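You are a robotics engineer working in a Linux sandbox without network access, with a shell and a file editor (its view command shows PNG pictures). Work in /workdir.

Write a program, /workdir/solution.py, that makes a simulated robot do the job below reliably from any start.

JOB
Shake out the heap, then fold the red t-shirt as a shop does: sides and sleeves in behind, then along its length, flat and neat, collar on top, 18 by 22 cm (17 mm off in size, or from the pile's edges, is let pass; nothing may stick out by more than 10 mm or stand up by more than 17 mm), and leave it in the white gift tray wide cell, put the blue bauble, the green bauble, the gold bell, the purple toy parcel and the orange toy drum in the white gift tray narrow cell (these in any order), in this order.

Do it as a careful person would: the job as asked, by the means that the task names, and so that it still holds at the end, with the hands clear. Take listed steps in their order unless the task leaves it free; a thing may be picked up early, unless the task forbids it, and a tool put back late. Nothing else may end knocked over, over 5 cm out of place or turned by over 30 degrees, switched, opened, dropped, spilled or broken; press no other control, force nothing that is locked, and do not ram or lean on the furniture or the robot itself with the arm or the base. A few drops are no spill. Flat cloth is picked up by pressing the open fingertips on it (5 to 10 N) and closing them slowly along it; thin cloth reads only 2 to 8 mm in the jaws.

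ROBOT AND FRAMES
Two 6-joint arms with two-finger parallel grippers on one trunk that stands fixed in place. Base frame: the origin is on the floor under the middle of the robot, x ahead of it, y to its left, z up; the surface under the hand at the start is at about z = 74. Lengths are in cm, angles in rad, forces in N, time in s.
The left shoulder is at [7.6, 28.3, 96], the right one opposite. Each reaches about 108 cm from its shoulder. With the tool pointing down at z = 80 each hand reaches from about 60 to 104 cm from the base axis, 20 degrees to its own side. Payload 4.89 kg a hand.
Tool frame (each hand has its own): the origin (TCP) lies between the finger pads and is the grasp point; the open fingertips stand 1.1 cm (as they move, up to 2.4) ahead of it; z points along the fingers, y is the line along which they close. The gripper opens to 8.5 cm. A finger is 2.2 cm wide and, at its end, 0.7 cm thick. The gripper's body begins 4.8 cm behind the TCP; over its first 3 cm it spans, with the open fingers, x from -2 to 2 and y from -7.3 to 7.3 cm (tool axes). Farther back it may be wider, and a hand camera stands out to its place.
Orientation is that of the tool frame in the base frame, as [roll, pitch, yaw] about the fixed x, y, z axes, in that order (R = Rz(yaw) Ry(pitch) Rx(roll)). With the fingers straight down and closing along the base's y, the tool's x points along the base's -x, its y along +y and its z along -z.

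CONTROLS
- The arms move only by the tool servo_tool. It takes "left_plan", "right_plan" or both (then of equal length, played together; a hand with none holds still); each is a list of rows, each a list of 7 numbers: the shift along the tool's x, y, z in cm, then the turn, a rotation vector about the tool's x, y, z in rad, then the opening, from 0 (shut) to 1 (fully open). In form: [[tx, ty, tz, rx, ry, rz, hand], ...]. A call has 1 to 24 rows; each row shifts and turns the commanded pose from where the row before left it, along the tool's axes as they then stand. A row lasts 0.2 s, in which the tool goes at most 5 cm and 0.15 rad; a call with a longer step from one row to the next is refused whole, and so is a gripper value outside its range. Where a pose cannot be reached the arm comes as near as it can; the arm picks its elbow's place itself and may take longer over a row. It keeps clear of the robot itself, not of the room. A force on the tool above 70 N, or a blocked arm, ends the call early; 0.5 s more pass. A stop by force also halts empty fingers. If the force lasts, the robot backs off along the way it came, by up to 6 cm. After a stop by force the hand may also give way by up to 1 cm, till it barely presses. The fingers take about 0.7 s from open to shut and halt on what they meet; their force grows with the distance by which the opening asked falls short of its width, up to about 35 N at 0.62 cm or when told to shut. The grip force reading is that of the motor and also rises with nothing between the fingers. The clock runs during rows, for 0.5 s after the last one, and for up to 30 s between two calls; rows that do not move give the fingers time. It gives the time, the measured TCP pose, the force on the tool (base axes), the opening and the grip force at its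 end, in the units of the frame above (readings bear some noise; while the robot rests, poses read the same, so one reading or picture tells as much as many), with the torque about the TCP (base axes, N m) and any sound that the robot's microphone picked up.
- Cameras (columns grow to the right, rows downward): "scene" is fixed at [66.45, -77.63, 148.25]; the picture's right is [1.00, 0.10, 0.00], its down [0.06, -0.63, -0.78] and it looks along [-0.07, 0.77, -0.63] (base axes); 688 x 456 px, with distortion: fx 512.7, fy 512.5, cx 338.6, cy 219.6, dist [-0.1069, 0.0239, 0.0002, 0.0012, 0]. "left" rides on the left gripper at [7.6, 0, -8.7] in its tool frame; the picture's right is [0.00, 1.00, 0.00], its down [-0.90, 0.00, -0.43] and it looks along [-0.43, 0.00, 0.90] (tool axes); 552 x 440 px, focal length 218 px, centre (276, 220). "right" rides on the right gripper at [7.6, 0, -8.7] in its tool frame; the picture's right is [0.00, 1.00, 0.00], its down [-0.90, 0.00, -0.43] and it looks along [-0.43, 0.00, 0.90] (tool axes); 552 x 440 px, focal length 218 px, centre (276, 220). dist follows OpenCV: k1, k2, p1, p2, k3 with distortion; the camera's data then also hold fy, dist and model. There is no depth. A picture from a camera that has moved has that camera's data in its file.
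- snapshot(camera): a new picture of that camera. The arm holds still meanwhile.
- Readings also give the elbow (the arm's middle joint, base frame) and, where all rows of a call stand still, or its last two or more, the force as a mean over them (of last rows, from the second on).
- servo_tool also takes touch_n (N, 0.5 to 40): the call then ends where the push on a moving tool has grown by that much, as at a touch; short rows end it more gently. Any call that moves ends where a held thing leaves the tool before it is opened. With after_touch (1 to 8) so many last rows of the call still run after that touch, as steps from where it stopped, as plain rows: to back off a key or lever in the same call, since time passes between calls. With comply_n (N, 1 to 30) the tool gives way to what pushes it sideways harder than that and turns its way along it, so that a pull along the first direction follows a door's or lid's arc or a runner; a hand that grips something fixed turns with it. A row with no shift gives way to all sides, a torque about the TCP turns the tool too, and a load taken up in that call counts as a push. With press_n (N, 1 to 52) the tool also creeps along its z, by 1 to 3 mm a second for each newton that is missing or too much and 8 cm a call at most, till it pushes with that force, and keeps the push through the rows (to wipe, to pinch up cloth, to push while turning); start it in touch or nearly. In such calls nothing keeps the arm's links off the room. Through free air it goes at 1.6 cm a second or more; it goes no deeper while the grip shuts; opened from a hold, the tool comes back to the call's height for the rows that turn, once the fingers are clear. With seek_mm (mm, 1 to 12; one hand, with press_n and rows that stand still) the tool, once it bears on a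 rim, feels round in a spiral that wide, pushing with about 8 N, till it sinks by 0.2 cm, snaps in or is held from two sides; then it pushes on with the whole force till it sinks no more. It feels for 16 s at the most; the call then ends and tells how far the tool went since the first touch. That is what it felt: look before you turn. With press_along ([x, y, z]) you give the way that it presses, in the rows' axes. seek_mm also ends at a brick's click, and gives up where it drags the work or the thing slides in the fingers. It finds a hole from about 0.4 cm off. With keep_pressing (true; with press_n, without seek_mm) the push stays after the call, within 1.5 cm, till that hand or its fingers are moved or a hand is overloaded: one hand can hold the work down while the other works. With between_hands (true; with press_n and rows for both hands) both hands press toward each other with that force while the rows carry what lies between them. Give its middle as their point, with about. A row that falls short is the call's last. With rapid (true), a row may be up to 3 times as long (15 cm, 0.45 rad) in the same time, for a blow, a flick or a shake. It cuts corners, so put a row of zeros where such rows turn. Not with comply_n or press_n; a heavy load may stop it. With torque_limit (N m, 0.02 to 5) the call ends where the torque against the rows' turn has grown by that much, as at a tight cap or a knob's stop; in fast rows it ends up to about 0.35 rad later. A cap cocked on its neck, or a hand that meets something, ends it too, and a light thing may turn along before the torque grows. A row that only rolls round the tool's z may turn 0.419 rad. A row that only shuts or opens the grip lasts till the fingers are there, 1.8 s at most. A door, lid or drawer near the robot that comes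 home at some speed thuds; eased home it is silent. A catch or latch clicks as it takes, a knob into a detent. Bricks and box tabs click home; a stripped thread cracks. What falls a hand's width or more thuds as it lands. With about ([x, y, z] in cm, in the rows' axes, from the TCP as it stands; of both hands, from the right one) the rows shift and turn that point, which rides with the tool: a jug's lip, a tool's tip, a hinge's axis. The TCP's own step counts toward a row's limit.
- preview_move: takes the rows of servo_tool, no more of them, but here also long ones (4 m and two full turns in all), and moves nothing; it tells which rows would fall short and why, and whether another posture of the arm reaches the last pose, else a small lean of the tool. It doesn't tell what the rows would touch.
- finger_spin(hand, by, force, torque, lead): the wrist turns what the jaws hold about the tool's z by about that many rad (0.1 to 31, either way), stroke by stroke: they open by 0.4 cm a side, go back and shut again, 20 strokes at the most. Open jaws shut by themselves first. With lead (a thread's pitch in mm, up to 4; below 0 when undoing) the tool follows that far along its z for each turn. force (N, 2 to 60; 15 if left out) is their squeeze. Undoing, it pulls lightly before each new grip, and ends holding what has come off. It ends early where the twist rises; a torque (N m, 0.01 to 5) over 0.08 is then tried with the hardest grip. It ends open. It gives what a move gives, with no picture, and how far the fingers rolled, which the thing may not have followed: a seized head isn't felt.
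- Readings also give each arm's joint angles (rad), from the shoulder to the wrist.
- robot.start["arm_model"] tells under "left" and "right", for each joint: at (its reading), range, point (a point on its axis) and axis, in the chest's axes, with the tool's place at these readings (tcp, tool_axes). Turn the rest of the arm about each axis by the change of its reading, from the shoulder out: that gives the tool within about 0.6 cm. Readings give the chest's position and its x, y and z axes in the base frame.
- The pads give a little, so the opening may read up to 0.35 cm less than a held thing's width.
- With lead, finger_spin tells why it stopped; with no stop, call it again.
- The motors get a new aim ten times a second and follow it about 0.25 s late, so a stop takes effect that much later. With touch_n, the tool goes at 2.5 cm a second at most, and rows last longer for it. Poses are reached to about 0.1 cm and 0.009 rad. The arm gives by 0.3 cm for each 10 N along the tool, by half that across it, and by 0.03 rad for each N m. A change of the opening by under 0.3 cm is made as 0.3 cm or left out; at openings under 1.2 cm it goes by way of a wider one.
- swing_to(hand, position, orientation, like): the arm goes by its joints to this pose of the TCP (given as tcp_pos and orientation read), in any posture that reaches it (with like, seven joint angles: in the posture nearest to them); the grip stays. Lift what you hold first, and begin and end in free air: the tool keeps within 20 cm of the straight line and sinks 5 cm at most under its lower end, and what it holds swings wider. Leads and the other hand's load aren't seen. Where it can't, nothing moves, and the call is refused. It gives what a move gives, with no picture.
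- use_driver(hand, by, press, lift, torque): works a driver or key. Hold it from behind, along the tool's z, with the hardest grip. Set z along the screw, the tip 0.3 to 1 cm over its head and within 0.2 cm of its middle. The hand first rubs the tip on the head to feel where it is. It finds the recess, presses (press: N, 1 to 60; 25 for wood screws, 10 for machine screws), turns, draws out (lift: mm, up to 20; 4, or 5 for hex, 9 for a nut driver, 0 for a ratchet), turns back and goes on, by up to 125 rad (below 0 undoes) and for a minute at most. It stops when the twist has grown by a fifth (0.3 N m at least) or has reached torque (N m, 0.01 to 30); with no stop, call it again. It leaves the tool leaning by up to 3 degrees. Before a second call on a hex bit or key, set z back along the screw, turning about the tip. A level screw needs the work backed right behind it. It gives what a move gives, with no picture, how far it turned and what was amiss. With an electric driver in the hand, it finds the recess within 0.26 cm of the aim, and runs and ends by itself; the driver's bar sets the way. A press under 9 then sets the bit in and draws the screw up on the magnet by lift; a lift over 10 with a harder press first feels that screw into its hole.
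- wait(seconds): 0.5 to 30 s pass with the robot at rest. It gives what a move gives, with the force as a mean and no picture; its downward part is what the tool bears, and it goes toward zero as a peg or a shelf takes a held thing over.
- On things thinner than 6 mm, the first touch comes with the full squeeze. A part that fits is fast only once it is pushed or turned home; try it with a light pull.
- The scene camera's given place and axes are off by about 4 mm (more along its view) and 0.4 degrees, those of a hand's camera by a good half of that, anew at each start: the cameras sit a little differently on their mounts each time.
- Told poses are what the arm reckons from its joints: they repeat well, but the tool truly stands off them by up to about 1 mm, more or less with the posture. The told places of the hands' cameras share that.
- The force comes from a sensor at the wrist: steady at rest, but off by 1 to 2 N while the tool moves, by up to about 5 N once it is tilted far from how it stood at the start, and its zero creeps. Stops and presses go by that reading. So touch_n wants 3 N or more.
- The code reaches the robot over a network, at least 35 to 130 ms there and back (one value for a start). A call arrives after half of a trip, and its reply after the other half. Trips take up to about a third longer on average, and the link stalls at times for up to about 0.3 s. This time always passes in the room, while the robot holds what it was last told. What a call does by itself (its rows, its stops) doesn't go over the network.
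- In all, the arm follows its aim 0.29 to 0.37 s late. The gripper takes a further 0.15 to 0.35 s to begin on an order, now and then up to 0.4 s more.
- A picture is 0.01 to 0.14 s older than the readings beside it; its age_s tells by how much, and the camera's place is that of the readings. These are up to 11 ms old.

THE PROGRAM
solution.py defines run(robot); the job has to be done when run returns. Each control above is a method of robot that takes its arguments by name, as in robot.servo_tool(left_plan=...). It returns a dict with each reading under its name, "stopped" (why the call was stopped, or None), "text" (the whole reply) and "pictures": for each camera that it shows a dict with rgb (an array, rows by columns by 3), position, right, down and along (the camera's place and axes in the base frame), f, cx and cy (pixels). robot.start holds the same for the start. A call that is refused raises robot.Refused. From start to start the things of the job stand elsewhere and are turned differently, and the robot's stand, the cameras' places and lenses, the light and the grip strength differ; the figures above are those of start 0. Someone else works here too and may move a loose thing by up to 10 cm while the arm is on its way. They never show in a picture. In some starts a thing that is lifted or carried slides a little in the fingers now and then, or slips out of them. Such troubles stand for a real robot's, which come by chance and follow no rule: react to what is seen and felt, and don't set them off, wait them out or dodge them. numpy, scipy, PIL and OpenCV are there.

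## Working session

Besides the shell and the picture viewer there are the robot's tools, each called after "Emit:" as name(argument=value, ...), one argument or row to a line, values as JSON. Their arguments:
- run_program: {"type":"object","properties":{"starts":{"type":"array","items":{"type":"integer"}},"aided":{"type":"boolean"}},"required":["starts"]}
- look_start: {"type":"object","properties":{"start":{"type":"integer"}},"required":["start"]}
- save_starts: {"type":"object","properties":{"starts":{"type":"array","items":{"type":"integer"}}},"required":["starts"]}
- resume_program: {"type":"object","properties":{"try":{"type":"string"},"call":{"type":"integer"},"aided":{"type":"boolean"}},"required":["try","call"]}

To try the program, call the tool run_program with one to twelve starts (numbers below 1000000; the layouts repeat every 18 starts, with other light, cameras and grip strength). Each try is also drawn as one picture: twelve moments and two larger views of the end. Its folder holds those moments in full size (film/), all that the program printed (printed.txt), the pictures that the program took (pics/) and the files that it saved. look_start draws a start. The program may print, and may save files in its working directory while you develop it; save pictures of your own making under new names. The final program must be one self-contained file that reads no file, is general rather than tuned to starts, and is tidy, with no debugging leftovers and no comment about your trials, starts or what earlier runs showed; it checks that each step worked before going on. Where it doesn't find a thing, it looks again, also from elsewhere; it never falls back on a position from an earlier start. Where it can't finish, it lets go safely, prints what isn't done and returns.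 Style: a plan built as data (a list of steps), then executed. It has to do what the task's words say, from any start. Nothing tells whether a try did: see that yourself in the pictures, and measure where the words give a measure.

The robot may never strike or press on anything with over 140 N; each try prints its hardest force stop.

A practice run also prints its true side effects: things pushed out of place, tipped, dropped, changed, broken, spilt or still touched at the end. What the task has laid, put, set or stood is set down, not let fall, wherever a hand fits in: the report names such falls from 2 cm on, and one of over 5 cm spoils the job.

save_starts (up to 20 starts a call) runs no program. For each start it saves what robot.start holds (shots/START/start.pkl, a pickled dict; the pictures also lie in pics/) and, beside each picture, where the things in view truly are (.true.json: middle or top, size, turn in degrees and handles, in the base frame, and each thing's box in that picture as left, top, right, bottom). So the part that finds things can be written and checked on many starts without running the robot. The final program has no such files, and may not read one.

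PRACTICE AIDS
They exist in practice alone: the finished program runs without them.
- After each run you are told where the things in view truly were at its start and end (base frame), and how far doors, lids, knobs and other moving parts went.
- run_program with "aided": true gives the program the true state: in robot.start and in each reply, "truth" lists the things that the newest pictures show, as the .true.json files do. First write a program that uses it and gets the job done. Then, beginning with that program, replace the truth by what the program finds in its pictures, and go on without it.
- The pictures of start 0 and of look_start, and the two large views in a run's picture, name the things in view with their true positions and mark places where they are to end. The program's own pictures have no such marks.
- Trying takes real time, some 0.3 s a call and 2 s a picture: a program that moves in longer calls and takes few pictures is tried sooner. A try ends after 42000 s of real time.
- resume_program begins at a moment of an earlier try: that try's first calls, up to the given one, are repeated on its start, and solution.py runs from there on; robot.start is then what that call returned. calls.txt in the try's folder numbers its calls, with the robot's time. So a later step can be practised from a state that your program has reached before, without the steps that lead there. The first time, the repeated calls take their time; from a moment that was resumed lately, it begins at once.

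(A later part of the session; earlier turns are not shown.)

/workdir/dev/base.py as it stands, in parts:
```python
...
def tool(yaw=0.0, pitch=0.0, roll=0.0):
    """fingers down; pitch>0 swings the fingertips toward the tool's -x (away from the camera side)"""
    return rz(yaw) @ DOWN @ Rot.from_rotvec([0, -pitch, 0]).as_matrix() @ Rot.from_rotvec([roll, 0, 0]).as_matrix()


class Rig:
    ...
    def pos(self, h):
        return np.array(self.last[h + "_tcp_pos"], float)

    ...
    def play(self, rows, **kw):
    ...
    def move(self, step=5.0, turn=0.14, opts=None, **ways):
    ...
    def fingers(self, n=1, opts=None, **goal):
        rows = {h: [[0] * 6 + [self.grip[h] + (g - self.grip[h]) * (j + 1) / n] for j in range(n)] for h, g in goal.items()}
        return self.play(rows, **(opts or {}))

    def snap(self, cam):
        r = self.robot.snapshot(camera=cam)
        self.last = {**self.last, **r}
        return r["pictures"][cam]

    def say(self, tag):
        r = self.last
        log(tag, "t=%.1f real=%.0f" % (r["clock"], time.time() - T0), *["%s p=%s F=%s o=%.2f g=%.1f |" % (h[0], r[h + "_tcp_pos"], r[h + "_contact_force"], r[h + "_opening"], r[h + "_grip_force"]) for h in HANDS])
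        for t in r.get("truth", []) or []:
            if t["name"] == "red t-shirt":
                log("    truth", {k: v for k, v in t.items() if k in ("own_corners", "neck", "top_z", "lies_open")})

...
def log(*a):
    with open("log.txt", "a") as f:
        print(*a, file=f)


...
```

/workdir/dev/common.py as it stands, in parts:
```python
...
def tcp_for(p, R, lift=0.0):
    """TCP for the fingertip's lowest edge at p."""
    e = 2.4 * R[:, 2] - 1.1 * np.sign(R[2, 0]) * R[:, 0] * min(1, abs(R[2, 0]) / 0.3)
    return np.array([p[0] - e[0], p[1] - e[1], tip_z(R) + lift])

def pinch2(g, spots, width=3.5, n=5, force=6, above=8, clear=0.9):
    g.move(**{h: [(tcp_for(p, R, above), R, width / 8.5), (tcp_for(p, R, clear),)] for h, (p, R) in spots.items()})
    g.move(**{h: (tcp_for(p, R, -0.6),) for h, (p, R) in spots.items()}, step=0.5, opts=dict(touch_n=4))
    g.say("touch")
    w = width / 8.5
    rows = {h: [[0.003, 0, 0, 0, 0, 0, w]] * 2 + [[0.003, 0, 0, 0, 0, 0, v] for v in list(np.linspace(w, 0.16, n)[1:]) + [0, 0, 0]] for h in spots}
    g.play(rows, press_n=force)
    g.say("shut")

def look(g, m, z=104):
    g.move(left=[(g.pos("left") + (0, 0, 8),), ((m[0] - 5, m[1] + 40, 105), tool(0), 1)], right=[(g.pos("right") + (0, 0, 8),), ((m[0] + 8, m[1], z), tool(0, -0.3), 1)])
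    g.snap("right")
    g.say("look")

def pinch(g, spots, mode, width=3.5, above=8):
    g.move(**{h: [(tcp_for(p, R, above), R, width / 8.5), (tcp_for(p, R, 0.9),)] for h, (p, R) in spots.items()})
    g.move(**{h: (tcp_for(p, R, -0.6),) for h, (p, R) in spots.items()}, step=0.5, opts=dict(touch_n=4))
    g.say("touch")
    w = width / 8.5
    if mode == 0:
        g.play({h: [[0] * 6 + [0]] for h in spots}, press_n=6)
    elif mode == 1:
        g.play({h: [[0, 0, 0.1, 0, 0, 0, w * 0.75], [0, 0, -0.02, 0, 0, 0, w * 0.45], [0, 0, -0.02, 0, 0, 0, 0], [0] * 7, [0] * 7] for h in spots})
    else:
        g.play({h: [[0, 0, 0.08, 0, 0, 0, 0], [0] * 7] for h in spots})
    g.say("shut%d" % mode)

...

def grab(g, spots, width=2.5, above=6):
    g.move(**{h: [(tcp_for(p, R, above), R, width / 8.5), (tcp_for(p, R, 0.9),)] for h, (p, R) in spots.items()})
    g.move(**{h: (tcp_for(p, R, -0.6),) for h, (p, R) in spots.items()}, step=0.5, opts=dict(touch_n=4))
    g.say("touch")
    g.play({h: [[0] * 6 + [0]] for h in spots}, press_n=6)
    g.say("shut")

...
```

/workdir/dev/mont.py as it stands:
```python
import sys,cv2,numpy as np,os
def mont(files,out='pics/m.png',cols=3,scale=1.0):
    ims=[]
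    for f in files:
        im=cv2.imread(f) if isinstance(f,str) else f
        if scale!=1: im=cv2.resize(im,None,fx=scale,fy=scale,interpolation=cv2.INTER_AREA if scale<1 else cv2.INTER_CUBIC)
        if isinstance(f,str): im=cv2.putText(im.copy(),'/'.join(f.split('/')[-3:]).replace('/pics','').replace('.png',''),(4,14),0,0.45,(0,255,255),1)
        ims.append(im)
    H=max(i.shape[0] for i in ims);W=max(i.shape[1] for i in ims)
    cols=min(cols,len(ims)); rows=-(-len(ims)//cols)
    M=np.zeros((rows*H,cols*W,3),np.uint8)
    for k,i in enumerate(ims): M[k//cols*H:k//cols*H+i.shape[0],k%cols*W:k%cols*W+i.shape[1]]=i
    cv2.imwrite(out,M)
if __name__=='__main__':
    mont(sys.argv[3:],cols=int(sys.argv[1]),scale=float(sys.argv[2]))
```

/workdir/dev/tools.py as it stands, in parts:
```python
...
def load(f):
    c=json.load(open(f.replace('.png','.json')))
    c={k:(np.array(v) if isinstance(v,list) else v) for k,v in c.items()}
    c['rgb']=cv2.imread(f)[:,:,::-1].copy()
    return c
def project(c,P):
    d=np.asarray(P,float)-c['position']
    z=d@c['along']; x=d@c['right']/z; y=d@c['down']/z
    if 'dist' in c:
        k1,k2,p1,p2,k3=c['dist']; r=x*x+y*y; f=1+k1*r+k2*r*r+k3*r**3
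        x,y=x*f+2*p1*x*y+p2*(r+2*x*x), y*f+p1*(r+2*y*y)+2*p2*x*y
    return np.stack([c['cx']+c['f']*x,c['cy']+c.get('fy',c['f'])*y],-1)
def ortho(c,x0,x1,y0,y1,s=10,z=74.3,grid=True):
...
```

View /workdir/pics/m.png

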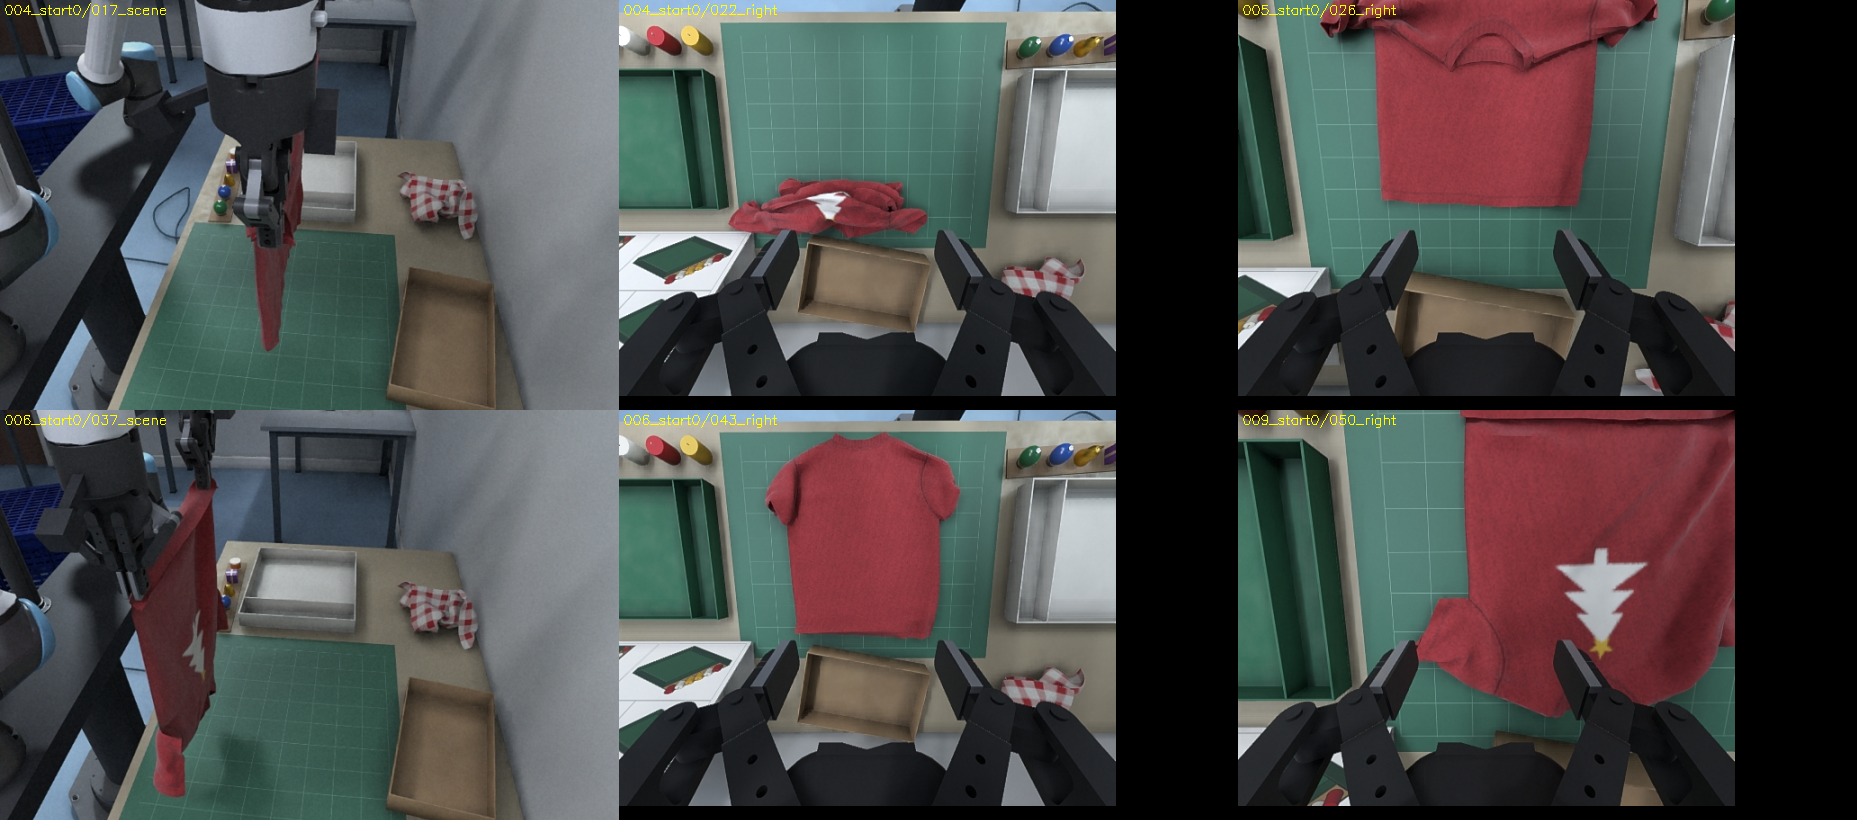

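```bash
cd /workdir; tail -8 runs/006_start0/calls.txt | cut -c1-200; tail -3 runs/006_start0/log.txt | cut -c1-250
cat > dev/e13.py <<'E'
def ridge(g, spots, out, lifts, extra=0.0, width=3.0):
    grab(g, spots, width=width)
    out = np.array(out, float)
    up, down = {}, {}
    for h, (p, R) in spots.items():
        p = np.array(p, float); H = lifts[h]
        up[h] = [(tcp_for(p - out * (H - 2) * s * s, R, H * s), R) for s in (0.3, 0.6, 0.8, 1.0)]
        down[h] = [(tcp_for(p + out * (extra * (1 - s) - (H - 2) * s ** 1.5), R, 0.6 + (H - 0.6) * s), R) for s in (0.8, 0.6, 0.4, 0.2, 0.0)]
    g.move(step=4, **up)
    g.snap("scene"); g.snap("right")
    g.say("up")
    g.move(step=3, **down)
    g.say("down")
    g.fingers(left=0.3, right=0.3)

def run(robot):
    g = Rig(robot)
    m = np.array([53, -27])
    R = tool(0)
    g.move(left=((36, -15, 92), R), right=((72, -20, 92), R))
    ridge(g, {"left": ((36.2, -17.75), R), "right": ((71.8, -17.75), R)}, (0, 1), dict(left=16, right=12))
    look(g, m)
    g.move(left=((36, -30, 92), R), right=((72, -35, 92), R))
    ridge(g, {"left": ((36.2, -35.75), R), "right": ((71.8, -35.75), R)}, (0, -1), dict(left=14, right=10))
    look(g, m)
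E
cat dev/base.py dev/common.py dev/e13.py > solution.py
```

```text
25 49.4 s snapshot
26 52.3 s servo_tool
27 52.6 s snapshot
28 52.6 s snapshot
29 56.9 s servo_tool
30 58.4 s servo_tool
31 62.3 s servo_tool
32 62.3 s snapshot
    truth {'top_z': 78.0, 'own_corners': [[74.3, -13.6, 74.8], [72.8, -42.6, 74.1], [46.2, -45.6, 74.8], [44.1, -11.3, 74.1]], 'lies_open': 0.87, 'neck': [33.1, -27.6, 74.3]}
flat t=62.3 real=250 l p=[55.46, 19.04, 110.02] F=[0.5, -0.8, -0.6] o=8.51 g=0.0 | r p=[65.48, -26.0, 107.93] F=[0.1, 0.2, -0.8] o=8.51 g=0.1 |
    truth {'top_z': 78.0, 'own_corners': [[74.2, -11.5, 74.3], [73.1, -42.3, 74.2], [46.2, -45.6, 74.8], [44.1, -11.3, 74.1]], 'lies_open': 0.88, 'neck': [33.1, -27.6, 74.3]}
```

Emit:
resume_program(
  try="006_start0",
  call=32,
  aided=true,
)

```text
start 0: the program ran to its end; ended at 107 s after 22 calls; force stops 0; side effects: none; picture: runs/016_start0/film.png
truly, at the start (base frame, cm): white gift tray wide cell top [56.0, 23.6, 74.4], turned -90.0 degrees; red t-shirt middle [50.0, -19.2, 77.6], its own corners (two of the hem, then the upper outer ends) [[43.8, -19.6, 74.1], [49.0, -19.1, 74.1], [53.7, -28.8, 74.1], [45.5, -12.3, 74.1]], the middle of its top edge [56.6, -20.7, 75.0], 18% lying open; blue bauble middle [37.0, 11.4, 76.5], turned -86.0 degrees; white gift tray narrow cell top [56.0, 8.6, 74.4], turned -90.0 degrees; green bauble middle [37.4, 5.4, 76.5], turned -86.0 degrees; gold bell middle [36.7, 17.4, 75.9], turned -86.0 degrees; purple toy parcel middle [36.3, 23.4, 75.8], turned -80.0 degrees; orange toy drum middle [35.9, 29.4, 75.7], turned -86.0 degrees; white gift tray middle [56.0, 20.5, 76.0], turned -90.0 degrees; trimmings card middle [36.7, 17.4, 74.4], turned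 -86.0 degrees; checked tea towel middle [89.7, 12.1, 76.9], its own corners [[81.0, 22.6, 76.1], [88.7, 21.5, 74.1], [95.7, 1.6, 74.2], [83.9, 17.1, 80.3]], 16% lying open
truly, at the end (base frame, cm): white gift tray wide cell top [56.0, 23.6, 74.4], turned -90.0 degrees; red t-shirt middle [52.1, -26.9, 74.9], its own corners (two of the hem, then the upper outer ends) [[73.9, -22.0, 74.2], [73.7, -35.9, 74.2], [41.7, -31.3, 74.6], [41.0, -27.2, 74.1]], the middle of its top edge [33.1, -27.6, 74.4], 55% lying open; blue bauble middle [37.0, 11.4, 76.5], turned -86.0 degrees; white gift tray narrow cell top [56.0, 8.6, 74.4], turned -90.0 degrees; green bauble middle [37.4, 5.4, 76.5], turned -86.0 degrees; gold bell middle [36.7, 17.4, 75.9], turned -86.0 degrees; purple toy parcel middle [36.3, 23.4, 75.8], turned -80.0 degrees; orange toy drum middle [35.9, 29.4, 75.7], turned -86.0 degrees; white gift tray middle [56.0, 20.5, 76.0], turned -90.0 degrees; trimmings card middle [36.7, 17.4, 74.4], turned -86.0 degrees; shirt carton middle [86.9, -27.2, 76.5], turned -101.0 degrees
```

```bash
cd /workdir; cut -c1-220 runs/016_start0/log.txt | grep -v "^stopped"; ls runs/016_start0/pics/*.png | tr '\n' ' '; python3 dev/mont.py 3 0.9 $(ls runs/016_start0/pics/*.png | tail -6)
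```

```text
touch t=68.1 real=14 l p=[36.25, -17.84, 76.66] F=[0.0, -0.5, 1.7] o=3.04 g=0.0 | r p=[71.84, -17.72, 76.63] F=[0.3, -0.3, 0.9] o=3.01 g=0.4 |
    truth {'top_z': 78.0, 'own_corners': [[74.3, -11.4, 74.3], [73.2, -42.2, 74.2], [46.2, -45.6, 74.8], [44.1, -11.3, 74.1]], 'lies_open': 0.89, 'neck': [33.1, -27.6, 74.3]}
shut t=73.8 real=86 l p=[36.28, -17.82, 76.72] F=[0.8, -1.2, 4.8] o=0.40 g=12.6 | r p=[71.89, -17.77, 76.66] F=[1.0, -0.7, 6.0] o=0.45 g=10.2 |
    truth {'top_z': 77.8, 'own_corners': [[74.8, -12.2, 74.7], [73.2, -40.9, 74.2], [46.3, -45.6, 74.9], [44.2, -11.3, 74.1]], 'lies_open': 0.85, 'neck': [33.1, -26.4, 74.2]}
up t=76.1 real=121 l p=[36.03, -31.81, 92.07] F=[0.6, -0.7, -0.2] o=0.40 g=12.5 | r p=[71.79, -27.73, 88.12] F=[0.0, 0.5, -0.4] o=0.40 g=9.7 |
    truth {'top_z': 90.6, 'own_corners': [[73.9, -26.9, 79.9], [73.6, -40.7, 74.2], [46.3, -45.6, 74.9], [39.7, -27.2, 76.5]], 'lies_open': 0.42, 'neck': [32.5, -33.4, 81.3]}
down t=78.9 real=156 l p=[36.32, -17.79, 77.04] F=[-0.1, -0.4, 1.6] o=0.40 g=12.3 | r p=[71.76, -17.68, 77.0] F=[-0.4, -0.5, 2.6] o=0.40 g=9.2 |
    truth {'top_z': 77.8, 'own_corners': [[74.2, -20.9, 74.2], [74.0, -40.7, 74.2], [46.1, -45.7, 74.9], [40.3, -26.8, 74.1]], 'lies_open': 0.69, 'neck': [33.0, -26.1, 74.3]}
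look t=83.1 real=195 l p=[47.91, 12.94, 105.06] F=[0.0, -0.7, 0.6] o=8.51 g=0.0 | r p=[61.05, -26.93, 104.08] F=[0.7, -0.1, -0.4] o=8.51 g=0.0 |
    truth {'top_z': 77.8, 'own_corners': [[74.2, -21.8, 74.2], [74.0, -40.7, 74.2], [46.1, -45.7, 74.9], [40.6, -26.9, 74.1]], 'lies_open': 0.7, 'neck': [33.0, -26.6, 74.4]}
touch t=90.7 real=232 l p=[36.17, -35.81, 76.71] F=[0.3, -0.6, 0.9] o=3.04 g=0.4 | r p=[71.85, -35.76, 76.66] F=[-0.2, -0.3, 1.8] o=2.96 g=0.1 |
    truth {'top_z': 77.8, 'own_corners': [[74.2, -21.8, 74.2], [75.0, -40.2, 74.3], [46.1, -45.7, 74.9], [40.6, -26.9, 74.1]], 'lies_open': 0.7, 'neck': [33.0, -26.6, 74.4]}
shut t=96.4 real=315 l p=[36.17, -35.79, 76.73] F=[0.2, 0.1, 5.7] o=0.40 g=7.0 | r p=[71.82, -35.68, 76.69] F=[-1.6, 0.0, 6.2] o=0.35 g=9.2 |
    truth {'top_z': 77.7, 'own_corners': [[74.2, -21.9, 74.2], [74.3, -39.2, 74.7], [45.4, -45.9, 74.9], [40.6, -27.1, 74.1]], 'lies_open': 0.68, 'neck': [32.9, -27.8, 74.2]}
up t=98.7 real=337 l p=[36.17, -23.75, 90.03] F=[0.6, -1.3, -1.1] o=0.40 g=7.1 | r p=[71.82, -27.74, 86.07] F=[-0.2, -0.2, -0.8] o=0.32 g=8.6 |
    truth {'top_z': 88.6, 'own_corners': [[73.9, -22.0, 74.2], [73.6, -29.7, 80.4], [41.3, -30.6, 75.3], [40.7, -27.1, 74.1]], 'lies_open': 0.34, 'neck': [32.8, -22.5, 79.9]}
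down t=101.4 real=356 l p=[36.28, -35.8, 77.1] F=[0.9, -0.8, 3.0] o=0.40 g=7.6 | r p=[71.87, -35.81, 77.06] F=[0.4, 0.8, 2.0] o=0.32 g=8.3 |
    truth {'top_z': 77.0, 'own_corners': [[73.9, -22.0, 74.2], [73.7, -35.8, 74.1], [41.7, -31.4, 74.6], [40.9, -27.2, 74.1]], 'lies_open': 0.54, 'neck': [33.1, -28.0, 74.3]}
look t=106.5 real=372 l p=[48.06, 12.97, 105.0] F=[0.9, -1.2, 0.2] o=8.51 g=0.0 | r p=[60.91, -27.09, 103.99] F=[0.7, 0.0, -1.3] o=8.51 g=0.1 |
    truth {'top_z': 77.0, 'own_corners': [[73.9, -22.0, 74.2], [73.7, -35.9, 74.2], [41.7, -31.3, 74.6], [41.0, -27.2, 74.1]], 'lies_open': 0.55, 'neck': [33.1, -27.6, 74.4]}
runs/016_start0/pics/047_right.png runs/016_start0/pics/055_scene.png runs/016_start0/pics/056_right.png runs/016_start0/pics/061_right.png runs/016_start0/pics/069_scene.png runs/016_start0/pics/070_right.png runs/016_start0/pics/075_right.png 
```

View /workdir/pics/m.png

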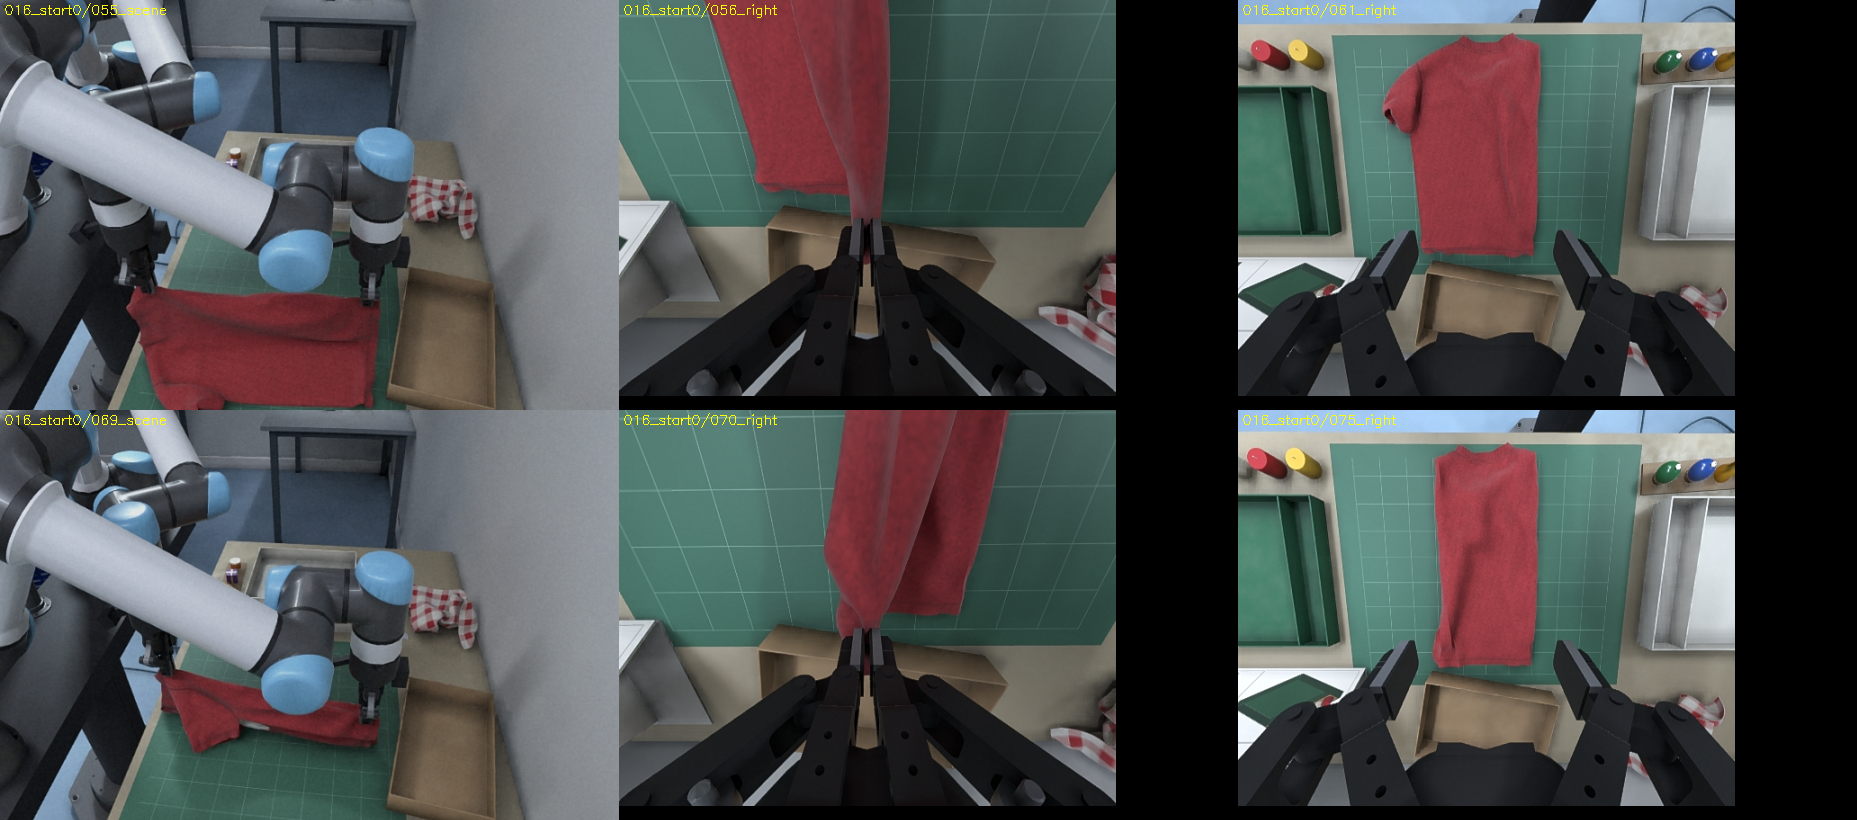

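```bash
cd /workdir; cat > dev/ov.py <<'E'
import sys,cv2
sys.path.insert(0,'/workdir/dev')
from tools import *
# usage: ov.py x0 x1 y0 y1 s z cols files...
x0,x1,y0,y1,s,z=map(float,sys.argv[1:7])
ims=[]
for f in sys.argv[8:]:
    im=ortho(load(f),x0,x1,y0,y1,s,z)
    cv2.putText(im,'/'.join(f.split('/')[-3:]).replace('/pics','').replace('.png',''),(30,im.shape[0]-6),0,0.45,(255,255,255),1)
    ims.append(im)
mont(ims,out='/workdir/pics/m.png',cols=int(sys.argv[7]))
E
python3 dev/ov.py 28 80 -50 -5 11 75 2 runs/016_start0/pics/061_right.png runs/016_start0/pics/075_right.png; tail -2 runs/016_start0/calls.txt
```

```text
53 106.5 s servo_tool
54 106.5 s snapshot
```

View /workdir/pics/m.png

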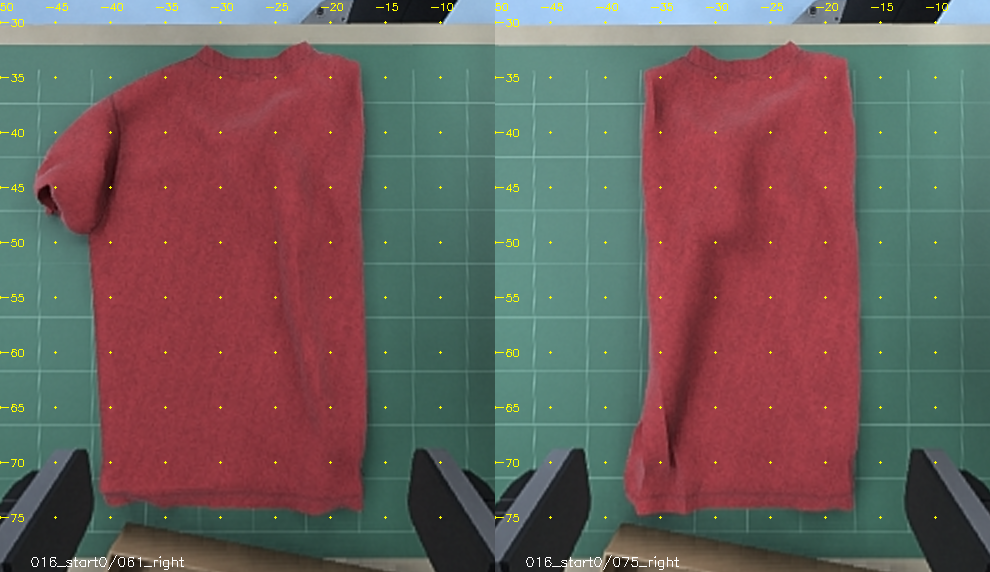

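```bash
cd /workdir; python3 - <<'E'
s=open('dev/common.py').read()
s=s.replace("def grab(g, spots, width=2.5, above=6):","def grab(g, spots, width=2.5, above=6, force=6, clear=0.9):").replace("""(tcp_for(p, R, 0.9),)] for h, (p, R) in spots.items()})
    g.move(**{h: (tcp_for(p, R, -0.6),) for h, (p, R) in spots.items()}, step=0.5, opts=dict(touch_n=4))
    g.say("touch")
    g.play({h: [[0] * 6 + [0]] for h in spots}, press_n=6)
    g.say("shut")

def flip""","""(tcp_for(p, R, clear),)] for h, (p, R) in spots.items()})
    g.move(**{h: (tcp_for(p, R, -0.6),) for h, (p, R) in spots.items()}, step=0.5, opts=dict(touch_n=4))
    g.say("touch")
    g.play({h: [[0] * 6 + [0]] for h in spots}, press_n=force)
    g.say("shut")

def flip""")
open('dev/common.py','w').write(s)
E
cat > dev/e14.py <<'E'
def run(robot):
    g = Rig(robot)
    Rl, Rr = tool(-np.pi / 2, 0.15), tool(np.pi / 2, 0.15)
    g.move(left=((53, -12, 92), Rl), right=((53, -40, 92), Rr))
    grab(g, {"left": ((53.3, -19.3), Rl), "right": ((53.3, -34.0), Rr)}, width=4, force=8, clear=1.2)
    a, b = g.pos("left"), g.pos("right")
    d = (a[1] - b[1]) / 2
    def both(way, step=4):
        g.move(step=step, left=[((x, y + d, z),) for x, y, z in way], right=[((x, y - d, z),) for x, y, z in way])
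    yc = (a[1] + b[1]) / 2
    both([(53.3, yc, 106)])
    g.snap("scene"); g.snap("left"); g.say("hang")
    both([(47, 23.6, 106)])
    g.snap("scene"); g.snap("left"); g.say("there")
    both([(45, 23.6, 98), (48, 23.6, 95.5), (56, 23.6, 89), (63, 23.6, 82.5), (67, 23.6, 78)], 3)
    g.snap("scene"); g.say("down")
    g.fingers(left=0.3, right=0.3)
    g.move(left=[(g.pos("left") + (0, 0, 12),), ((62, 23.6, 98), tool(0, -0.3), 1)], right=[(g.pos("right") + (0, 0, 12),), ((55, -20, 100), tool(0), 1)])
    g.snap("left"); g.snap("scene"); g.say("end")
E
cat dev/base.py dev/common.py dev/e14.py > solution.py
```

```text
(no output)
```

Emit:
resume_program(
  try="016_start0",
  call=54,
  aided=true,
)

```text
start 0: the program ran to its end; ended at 136 s after 16 calls; force stops 0; side effects: none; picture: runs/017_start0/film.png
truly, at the start (base frame, cm): white gift tray wide cell top [56.0, 23.6, 74.4], turned -90.0 degrees; red t-shirt middle [50.0, -19.2, 77.6], its own corners (two of the hem, then the upper outer ends) [[43.8, -19.6, 74.1], [49.0, -19.1, 74.1], [53.7, -28.8, 74.1], [45.5, -12.3, 74.1]], the middle of its top edge [56.6, -20.7, 75.0], 18% lying open; blue bauble middle [37.0, 11.4, 76.5], turned -86.0 degrees; white gift tray narrow cell top [56.0, 8.6, 74.4], turned -90.0 degrees; green bauble middle [37.4, 5.4, 76.5], turned -86.0 degrees; gold bell middle [36.7, 17.4, 75.9], turned -86.0 degrees; purple toy parcel middle [36.3, 23.4, 75.8], turned -80.0 degrees; orange toy drum middle [35.9, 29.4, 75.7], turned -86.0 degrees; white gift tray middle [56.0, 20.5, 76.0], turned -90.0 degrees; trimmings card middle [36.7, 17.4, 74.4], turned -86.0 degrees; checked tea towel middle [89.7, 12.1, 76.9], its own corners [[81.0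, 22.6, 76.1], [88.7, 21.5, 74.1], [95.7, 1.6, 74.2], [83.9, 17.1, 80.3]], 16% lying open
truly, at the end (base frame, cm): white gift tray wide cell top [56.0, 23.6, 74.4], turned -90.0 degrees; red t-shirt middle [58.7, 23.8, 75.7], its own corners (two of the hem, then the upper outer ends) [[50.4, 30.1, 75.4], [50.0, 14.6, 75.3], [55.5, 20.6, 75.2], [52.5, 25.8, 76.1]], the middle of its top edge [47.9, 23.3, 74.7], 31% lying open; blue bauble middle [37.0, 11.4, 76.5], turned -86.0 degrees; white gift tray narrow cell top [56.0, 8.6, 74.4], turned -90.0 degrees; green bauble middle [37.4, 5.4, 76.5], turned -86.0 degrees; gold bell middle [36.7, 17.4, 75.9], turned -86.0 degrees; purple toy parcel middle [36.3, 23.4, 75.8], turned -80.0 degrees; orange toy drum middle [35.9, 29.4, 75.7], turned -86.0 degrees; white gift tray middle [56.0, 20.5, 76.0], turned -90.0 degrees; trimmings card middle [36.7, 17.4, 74.4], turned -86.0 degrees; checked tea towel middle [89.7, 12.1, 76.9], its own corners [[81.0, 22.6, 76.1], [88.7, 21.5, 74.1], [95.7, 1.6, 74.2], [83.9, 17.1, 80.3]], 16% lying open; shirt carton middle [86.9, -27.2, 76.5], turned -101.0 degrees
```

```bash
cd /workdir; cat > dev/lg.sh <<'E'
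cut -c1-${2:-200} /workdir/runs/$1/log.txt | grep -v "^stopped: stopped in row . (.* hand): the force on the tool changed" | sed -e "s/    truth {'top_z':/   top/; s/'own_corners'://; s/'lies_open'/open/; s/, /,/g"
E
bash dev/lg.sh 017_start0; python3 dev/mont.py 4 0.7 $(ls runs/017_start0/pics/*.png | tail -7)
```

```text
touch t=112.6 real=265 l p=[53.31,-19.52,76.84] F=[0.2,-1.1,2.0] o=4.03 g=0.3 | r p=[53.28,-33.82,76.79] F=[-0.2,0.2,3.2] o=4.00 g=0.4 |
   top 77.0, [[73.9,-22.0,74.2],[73.6,-36.0,74.2],[41.8,-31.3,74.6],[41.0,-27.2,74.1]],open: 0.55,'neck': [33.1,-27.6,74.4]}
shut t=118.3 real=338 l p=[53.35,-19.56,76.99] F=[0.9,-2.1,7.3] o=0.51 g=34.9 | r p=[53.3,-33.85,76.89] F=[0.2,0.8,8.1] o=0.61 g=14.2 |
   top 76.8, [[72.4,-21.6,74.2],[72.2,-36.1,74.1],[43.2,-31.5,74.5],[42.3,-27.4,74.1]],open: 0.52,'neck': [34.5,-27.9,74.4]}
hang t=120.6 real=361 l p=[53.39,-19.55,105.49] F=[0.1,-0.9,-0.7] o=0.51 g=34.7 | r p=[53.43,-33.87,105.63] F=[0.0,-0.2,-0.7] o=0.48 g=34.6 |
   top 105.2, [[54.1,-21.5,83.5],[55.1,-34.6,82.5],[52.6,-29.4,91.5],[53.7,-25.5,88.3]],open: 0.11,'neck': [49.3,-28.3,84.3]}
there t=125.1 real=394 l p=[47.04,30.79,105.88] F=[0.6,-0.6,-0.2] o=0.51 g=34.5 | r p=[46.87,16.35,106.06] F=[0.5,0.4,0.1] o=0.48 g=35.0 |
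   top 105.6, [[48.5,28.8,84.0],[49.7,15.6,83.0],[46.7,20.8,92.0],[47.9,24.8,88.7]],open: 0.11,'neck': [44.1,22.0,84.5]}
down t=129.1 real=431 l p=[66.96,30.58,78.03] F=[-1.2,-1.2,3.6] o=0.51 g=34.3 | r p=[66.86,16.52,78.08] F=[-0.9,1.0,2.2] o=0.51 g=34.3 |
   top 77.8, [[50.5,30.2,75.5],[50.1,14.7,75.4],[55.6,20.6,75.1],[52.6,25.8,76.2]],open: 0.29,'neck': [48.1,23.3,74.7]}
end t=135.9 real=477 l p=[62.0,23.62,97.88] F=[0.6,-0.5,-0.3] o=8.51 g=0.0 | r p=[55.19,-20.0,100.02] F=[-0.2,0.7,-0.5] o=8.48 g=0.0 |
   top 77.9, [[50.4,30.1,75.4],[50.0,14.6,75.3],[55.5,20.6,75.2],[52.5,25.8,76.1]],open: 0.31,'neck': [47.9,23.3,74.7]}
```

View /workdir/pics/m.png

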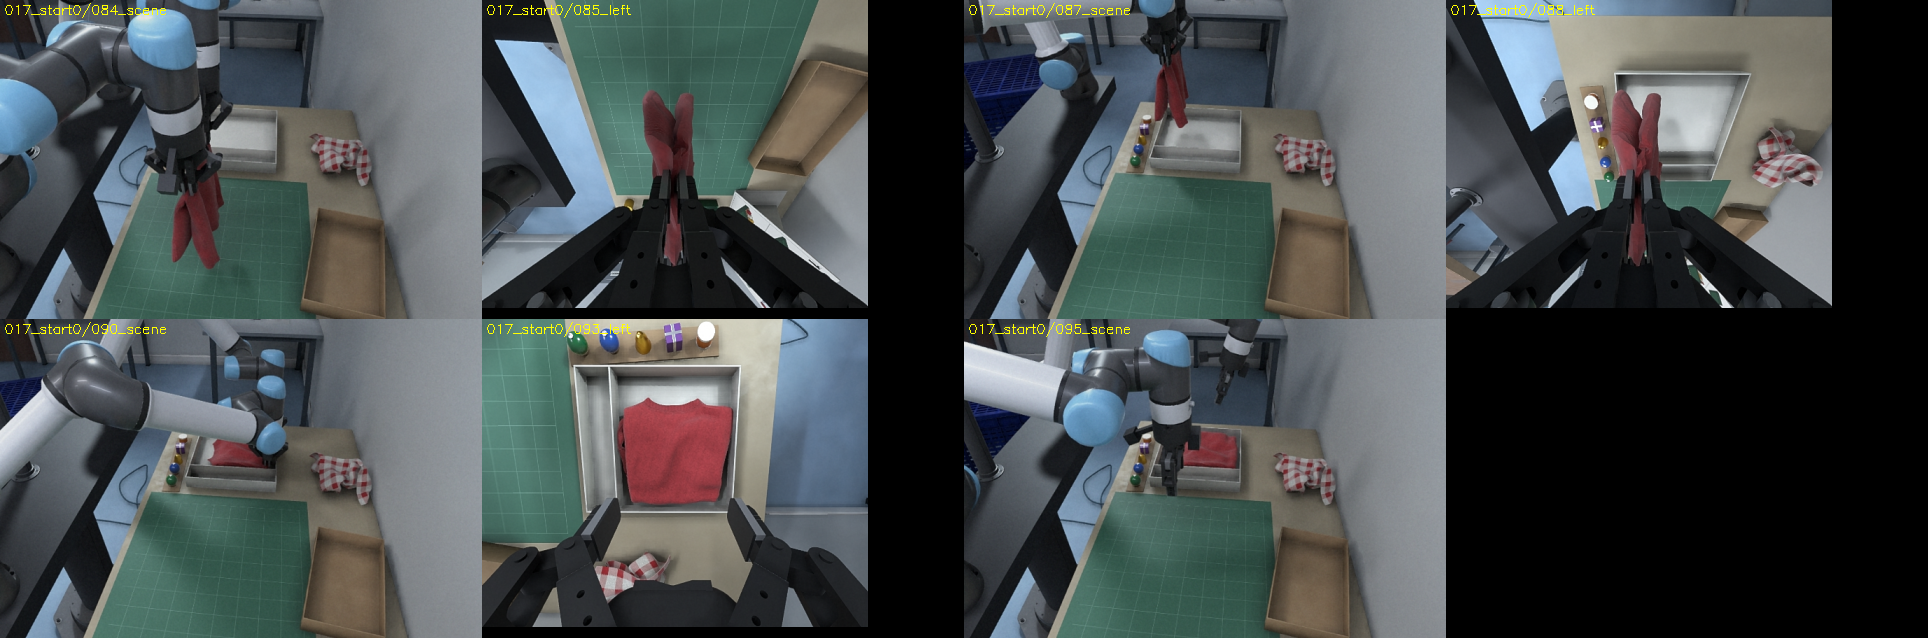

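```bash
cd /workdir; python3 dev/ov.py 40 73 8 38 20 76 1 runs/017_start0/pics/093_left.png; python3 - <<'E'
import cv2
a=cv2.imread('/workdir/pics/m.png'); f=cv2.imread('/workdir/runs/017_start0/film.png'); print(f.shape)
import glob; print(sorted(glob.glob('/workdir/runs/017_start0/film/*')))
E
```

```text
(1000, 1280, 3)
['/workdir/runs/017_start0/film/00_62s.png', '/workdir/runs/017_start0/film/01_68s.png', '/workdir/runs/017_start0/film/02_79s.png', '/workdir/runs/017_start0/film/03_87s.png', '/workdir/runs/017_start0/film/04_96s.png', '/workdir/runs/017_start0/film/05_103s.png', '/workdir/runs/017_start0/film/06_118s.png', '/workdir/runs/017_start0/film/07_121s.png', '/workdir/runs/017_start0/film/08_125s.png', '/workdir/runs/017_start0/film/09_129s.png', '/workdir/runs/017_start0/film/10_136s.png', '/workdir/runs/017_start0/film/11_136s.png']
```

View /workdir/pics/m.png

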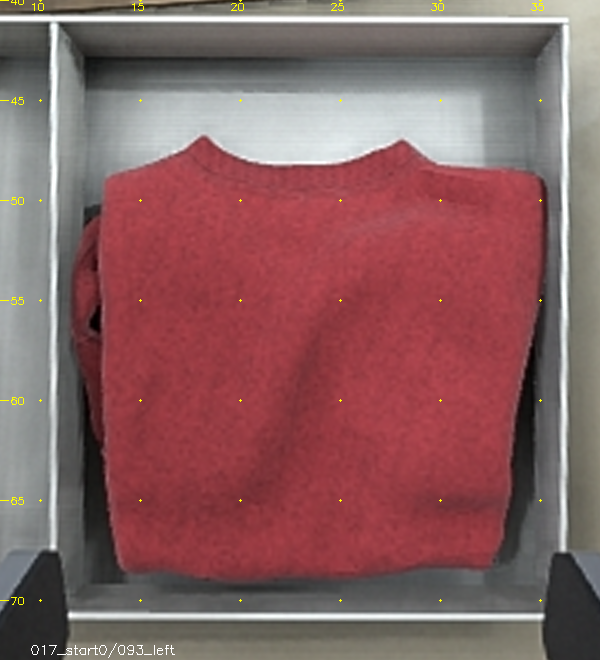

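```bash
cd /workdir; cat > /tmp/c.py <<'E'
import sys,json,glob,pickle
sys.path.insert(0,'/workdir/dev')
from tools import *
for i in range(18):
    T={t['name']:t for t in json.load(open(f'shots/{i}/pics/000_scene.true.json'))['things']}
    tr=np.array(T['white gift tray']['centre']); m=tr+(-.5,-46.5,-2)
    s=f"{i:2d} z={T['white gift tray']['foot_top_z'][0]} "
    for cam in ('right','left'):
        c=load(f'shots/{i}/pics/000_{cam}.png'); im=c['rgb'].astype(float)
        def col(P):
            u,v=project(c,P).astype(int)
            if not(3<u<548 and 3<v<436): return None
            return np.median(im[v-3:v+4,u-3:u+4].reshape(-1,3),0).astype(int).tolist()
        if cam=='right': s+=f"mat {col(m+(10,-3,0))} {col(m+(2,-17,0))} shirt {col(np.array(T['red t-shirt']['centre'])+(0,0,3))} "
        else: s+=f"tray {col(tr+(3,6,-1.6))} table {col(tr+(0,20,-2))}"
    print(s)
S=pickle.load(open('shots/0/start.pkl','rb')); print(S.keys()); print({k:(v if k!='rgb' else v.shape) for k,v in S['pictures']['right'].items()}); print([ (j['range']) for j in S['arm_model']['right']['joints']] if 'joints' in S['arm_model']['right'] else S['arm_model']['right'].keys())
E
python3 /tmp/c.py; python3 dev/mont.py 4 0.8 shots/{0,1,5,13,11,12,16,17}/pics/000_right.png
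```

```text
 0 z=74.0 mat [70, 113, 101] [79, 122, 112] shirt [108, 47, 53] tray [179, 184, 186] table [136, 133, 118]
 1 z=74.0 mat [104, 161, 144] [117, 174, 158] shirt [156, 63, 70] tray [183, 197, 196] table [145, 149, 134]
 2 z=74.0 mat [68, 105, 91] [74, 112, 98] shirt [135, 54, 58] tray [169, 181, 179] table [136, 139, 120]
 3 z=74.0 mat [65, 109, 96] [78, 126, 113] shirt [105, 94, 97] tray [165, 172, 171] table [115, 114, 99]
 4 z=74.0 mat [57, 95, 86] [63, 101, 93] shirt [100, 40, 47] tray [148, 157, 160] table [117, 117, 106]
 5 z=74.0 mat [89, 127, 104] [98, 139, 113] shirt [155, 59, 59] tray [183, 180, 171] table [139, 128, 106]
 6 z=74.0 mat [69, 108, 93] [76, 115, 100] shirt [105, 46, 49] tray [147, 153, 152] table [114, 113, 98]
 7 z=74.0 mat [81, 130, 117] [93, 142, 133] shirt [121, 50, 57] tray [165, 172, 170] table [145, 142, 123]
 8 z=74.0 mat [78, 117, 102] [87, 128, 113] shirt [144, 56, 62] tray [146, 150, 154] table [113, 110, 99]
 9 z=74.0 mat [86, 131, 109] [95, 141, 119] shirt [147, 55, 57] tray [185, 184, 176] table [141, 134, 112]
10 z=74.0 mat [79, 126, 119] [92, 142, 136] shirt [124, 53, 64] tray [149, 156, 163] table [124, 124, 114]
11 z=74.0 mat [84, 133, 126] [104, 152, 148] shirt None tray [186, 192, 202] table [136, 132, 124]
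12 z=74.0 mat [78, 125, 105] [91, 141, 121] shirt [153, 60, 64] tray [173, 178, 173] table [137, 134, 113]
13 z=74.0 mat [68, 100, 79] [77, 110, 89] shirt [152, 55, 56] tray [163, 161, 152] table [128, 119, 97]
14 z=74.0 mat [89, 144, 131] [98, 154, 143] shirt [172, 84, 95] tray [208, 217, 224] table [162, 160, 147]
15 z=74.0 mat [76, 115, 97] [86, 127, 108] shirt [141, 56, 58] tray [158, 165, 158] table [133, 132, 111]
16 z=74.0 mat [90, 140, 119] [95, 145, 124] shirt [165, 68, 72] tray [200, 202, 194] table [170, 163, 139]
17 z=74.0 mat [75, 77, 81] [95, 138, 117] shirt [148, 89, 88] tray [201, 196, 190] table [148, 137, 116]
dict_keys(['stopped', 'text', 'clock', 'left_tcp_pos', 'left_orientation', 'left_contact_force', 'left_ft_torque', 'left_opening', 'left_grip_force', 'left_joint angles', 'left_elbow', 'right_tcp_pos', 'right_orientation', 'right_contact_force', 'right_ft_torque', 'right_opening', 'right_grip_force', 'right_joint angles', 'right_elbow', 'chest position', 'chest axes', 'pictures', 'arm_model'])
{'position': array([ 47.23, -11.01, 116.71]), 'right': array([-0.    ,  1.    ,  0.0032]), 'down': array([ 0.9029, -0.0013,  0.4299]), 'along': array([ 0.4299,  0.0029, -0.9029]), 'f': 218.4, 'cx': 276.0, 'cy': 220.0, 'age_s': 0.036, 'rgb': (440, 552, 3)}
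dict_keys(['at', 'range', 'point', 'axis', 'slides', 'tcp', 'tool_axes'])
```

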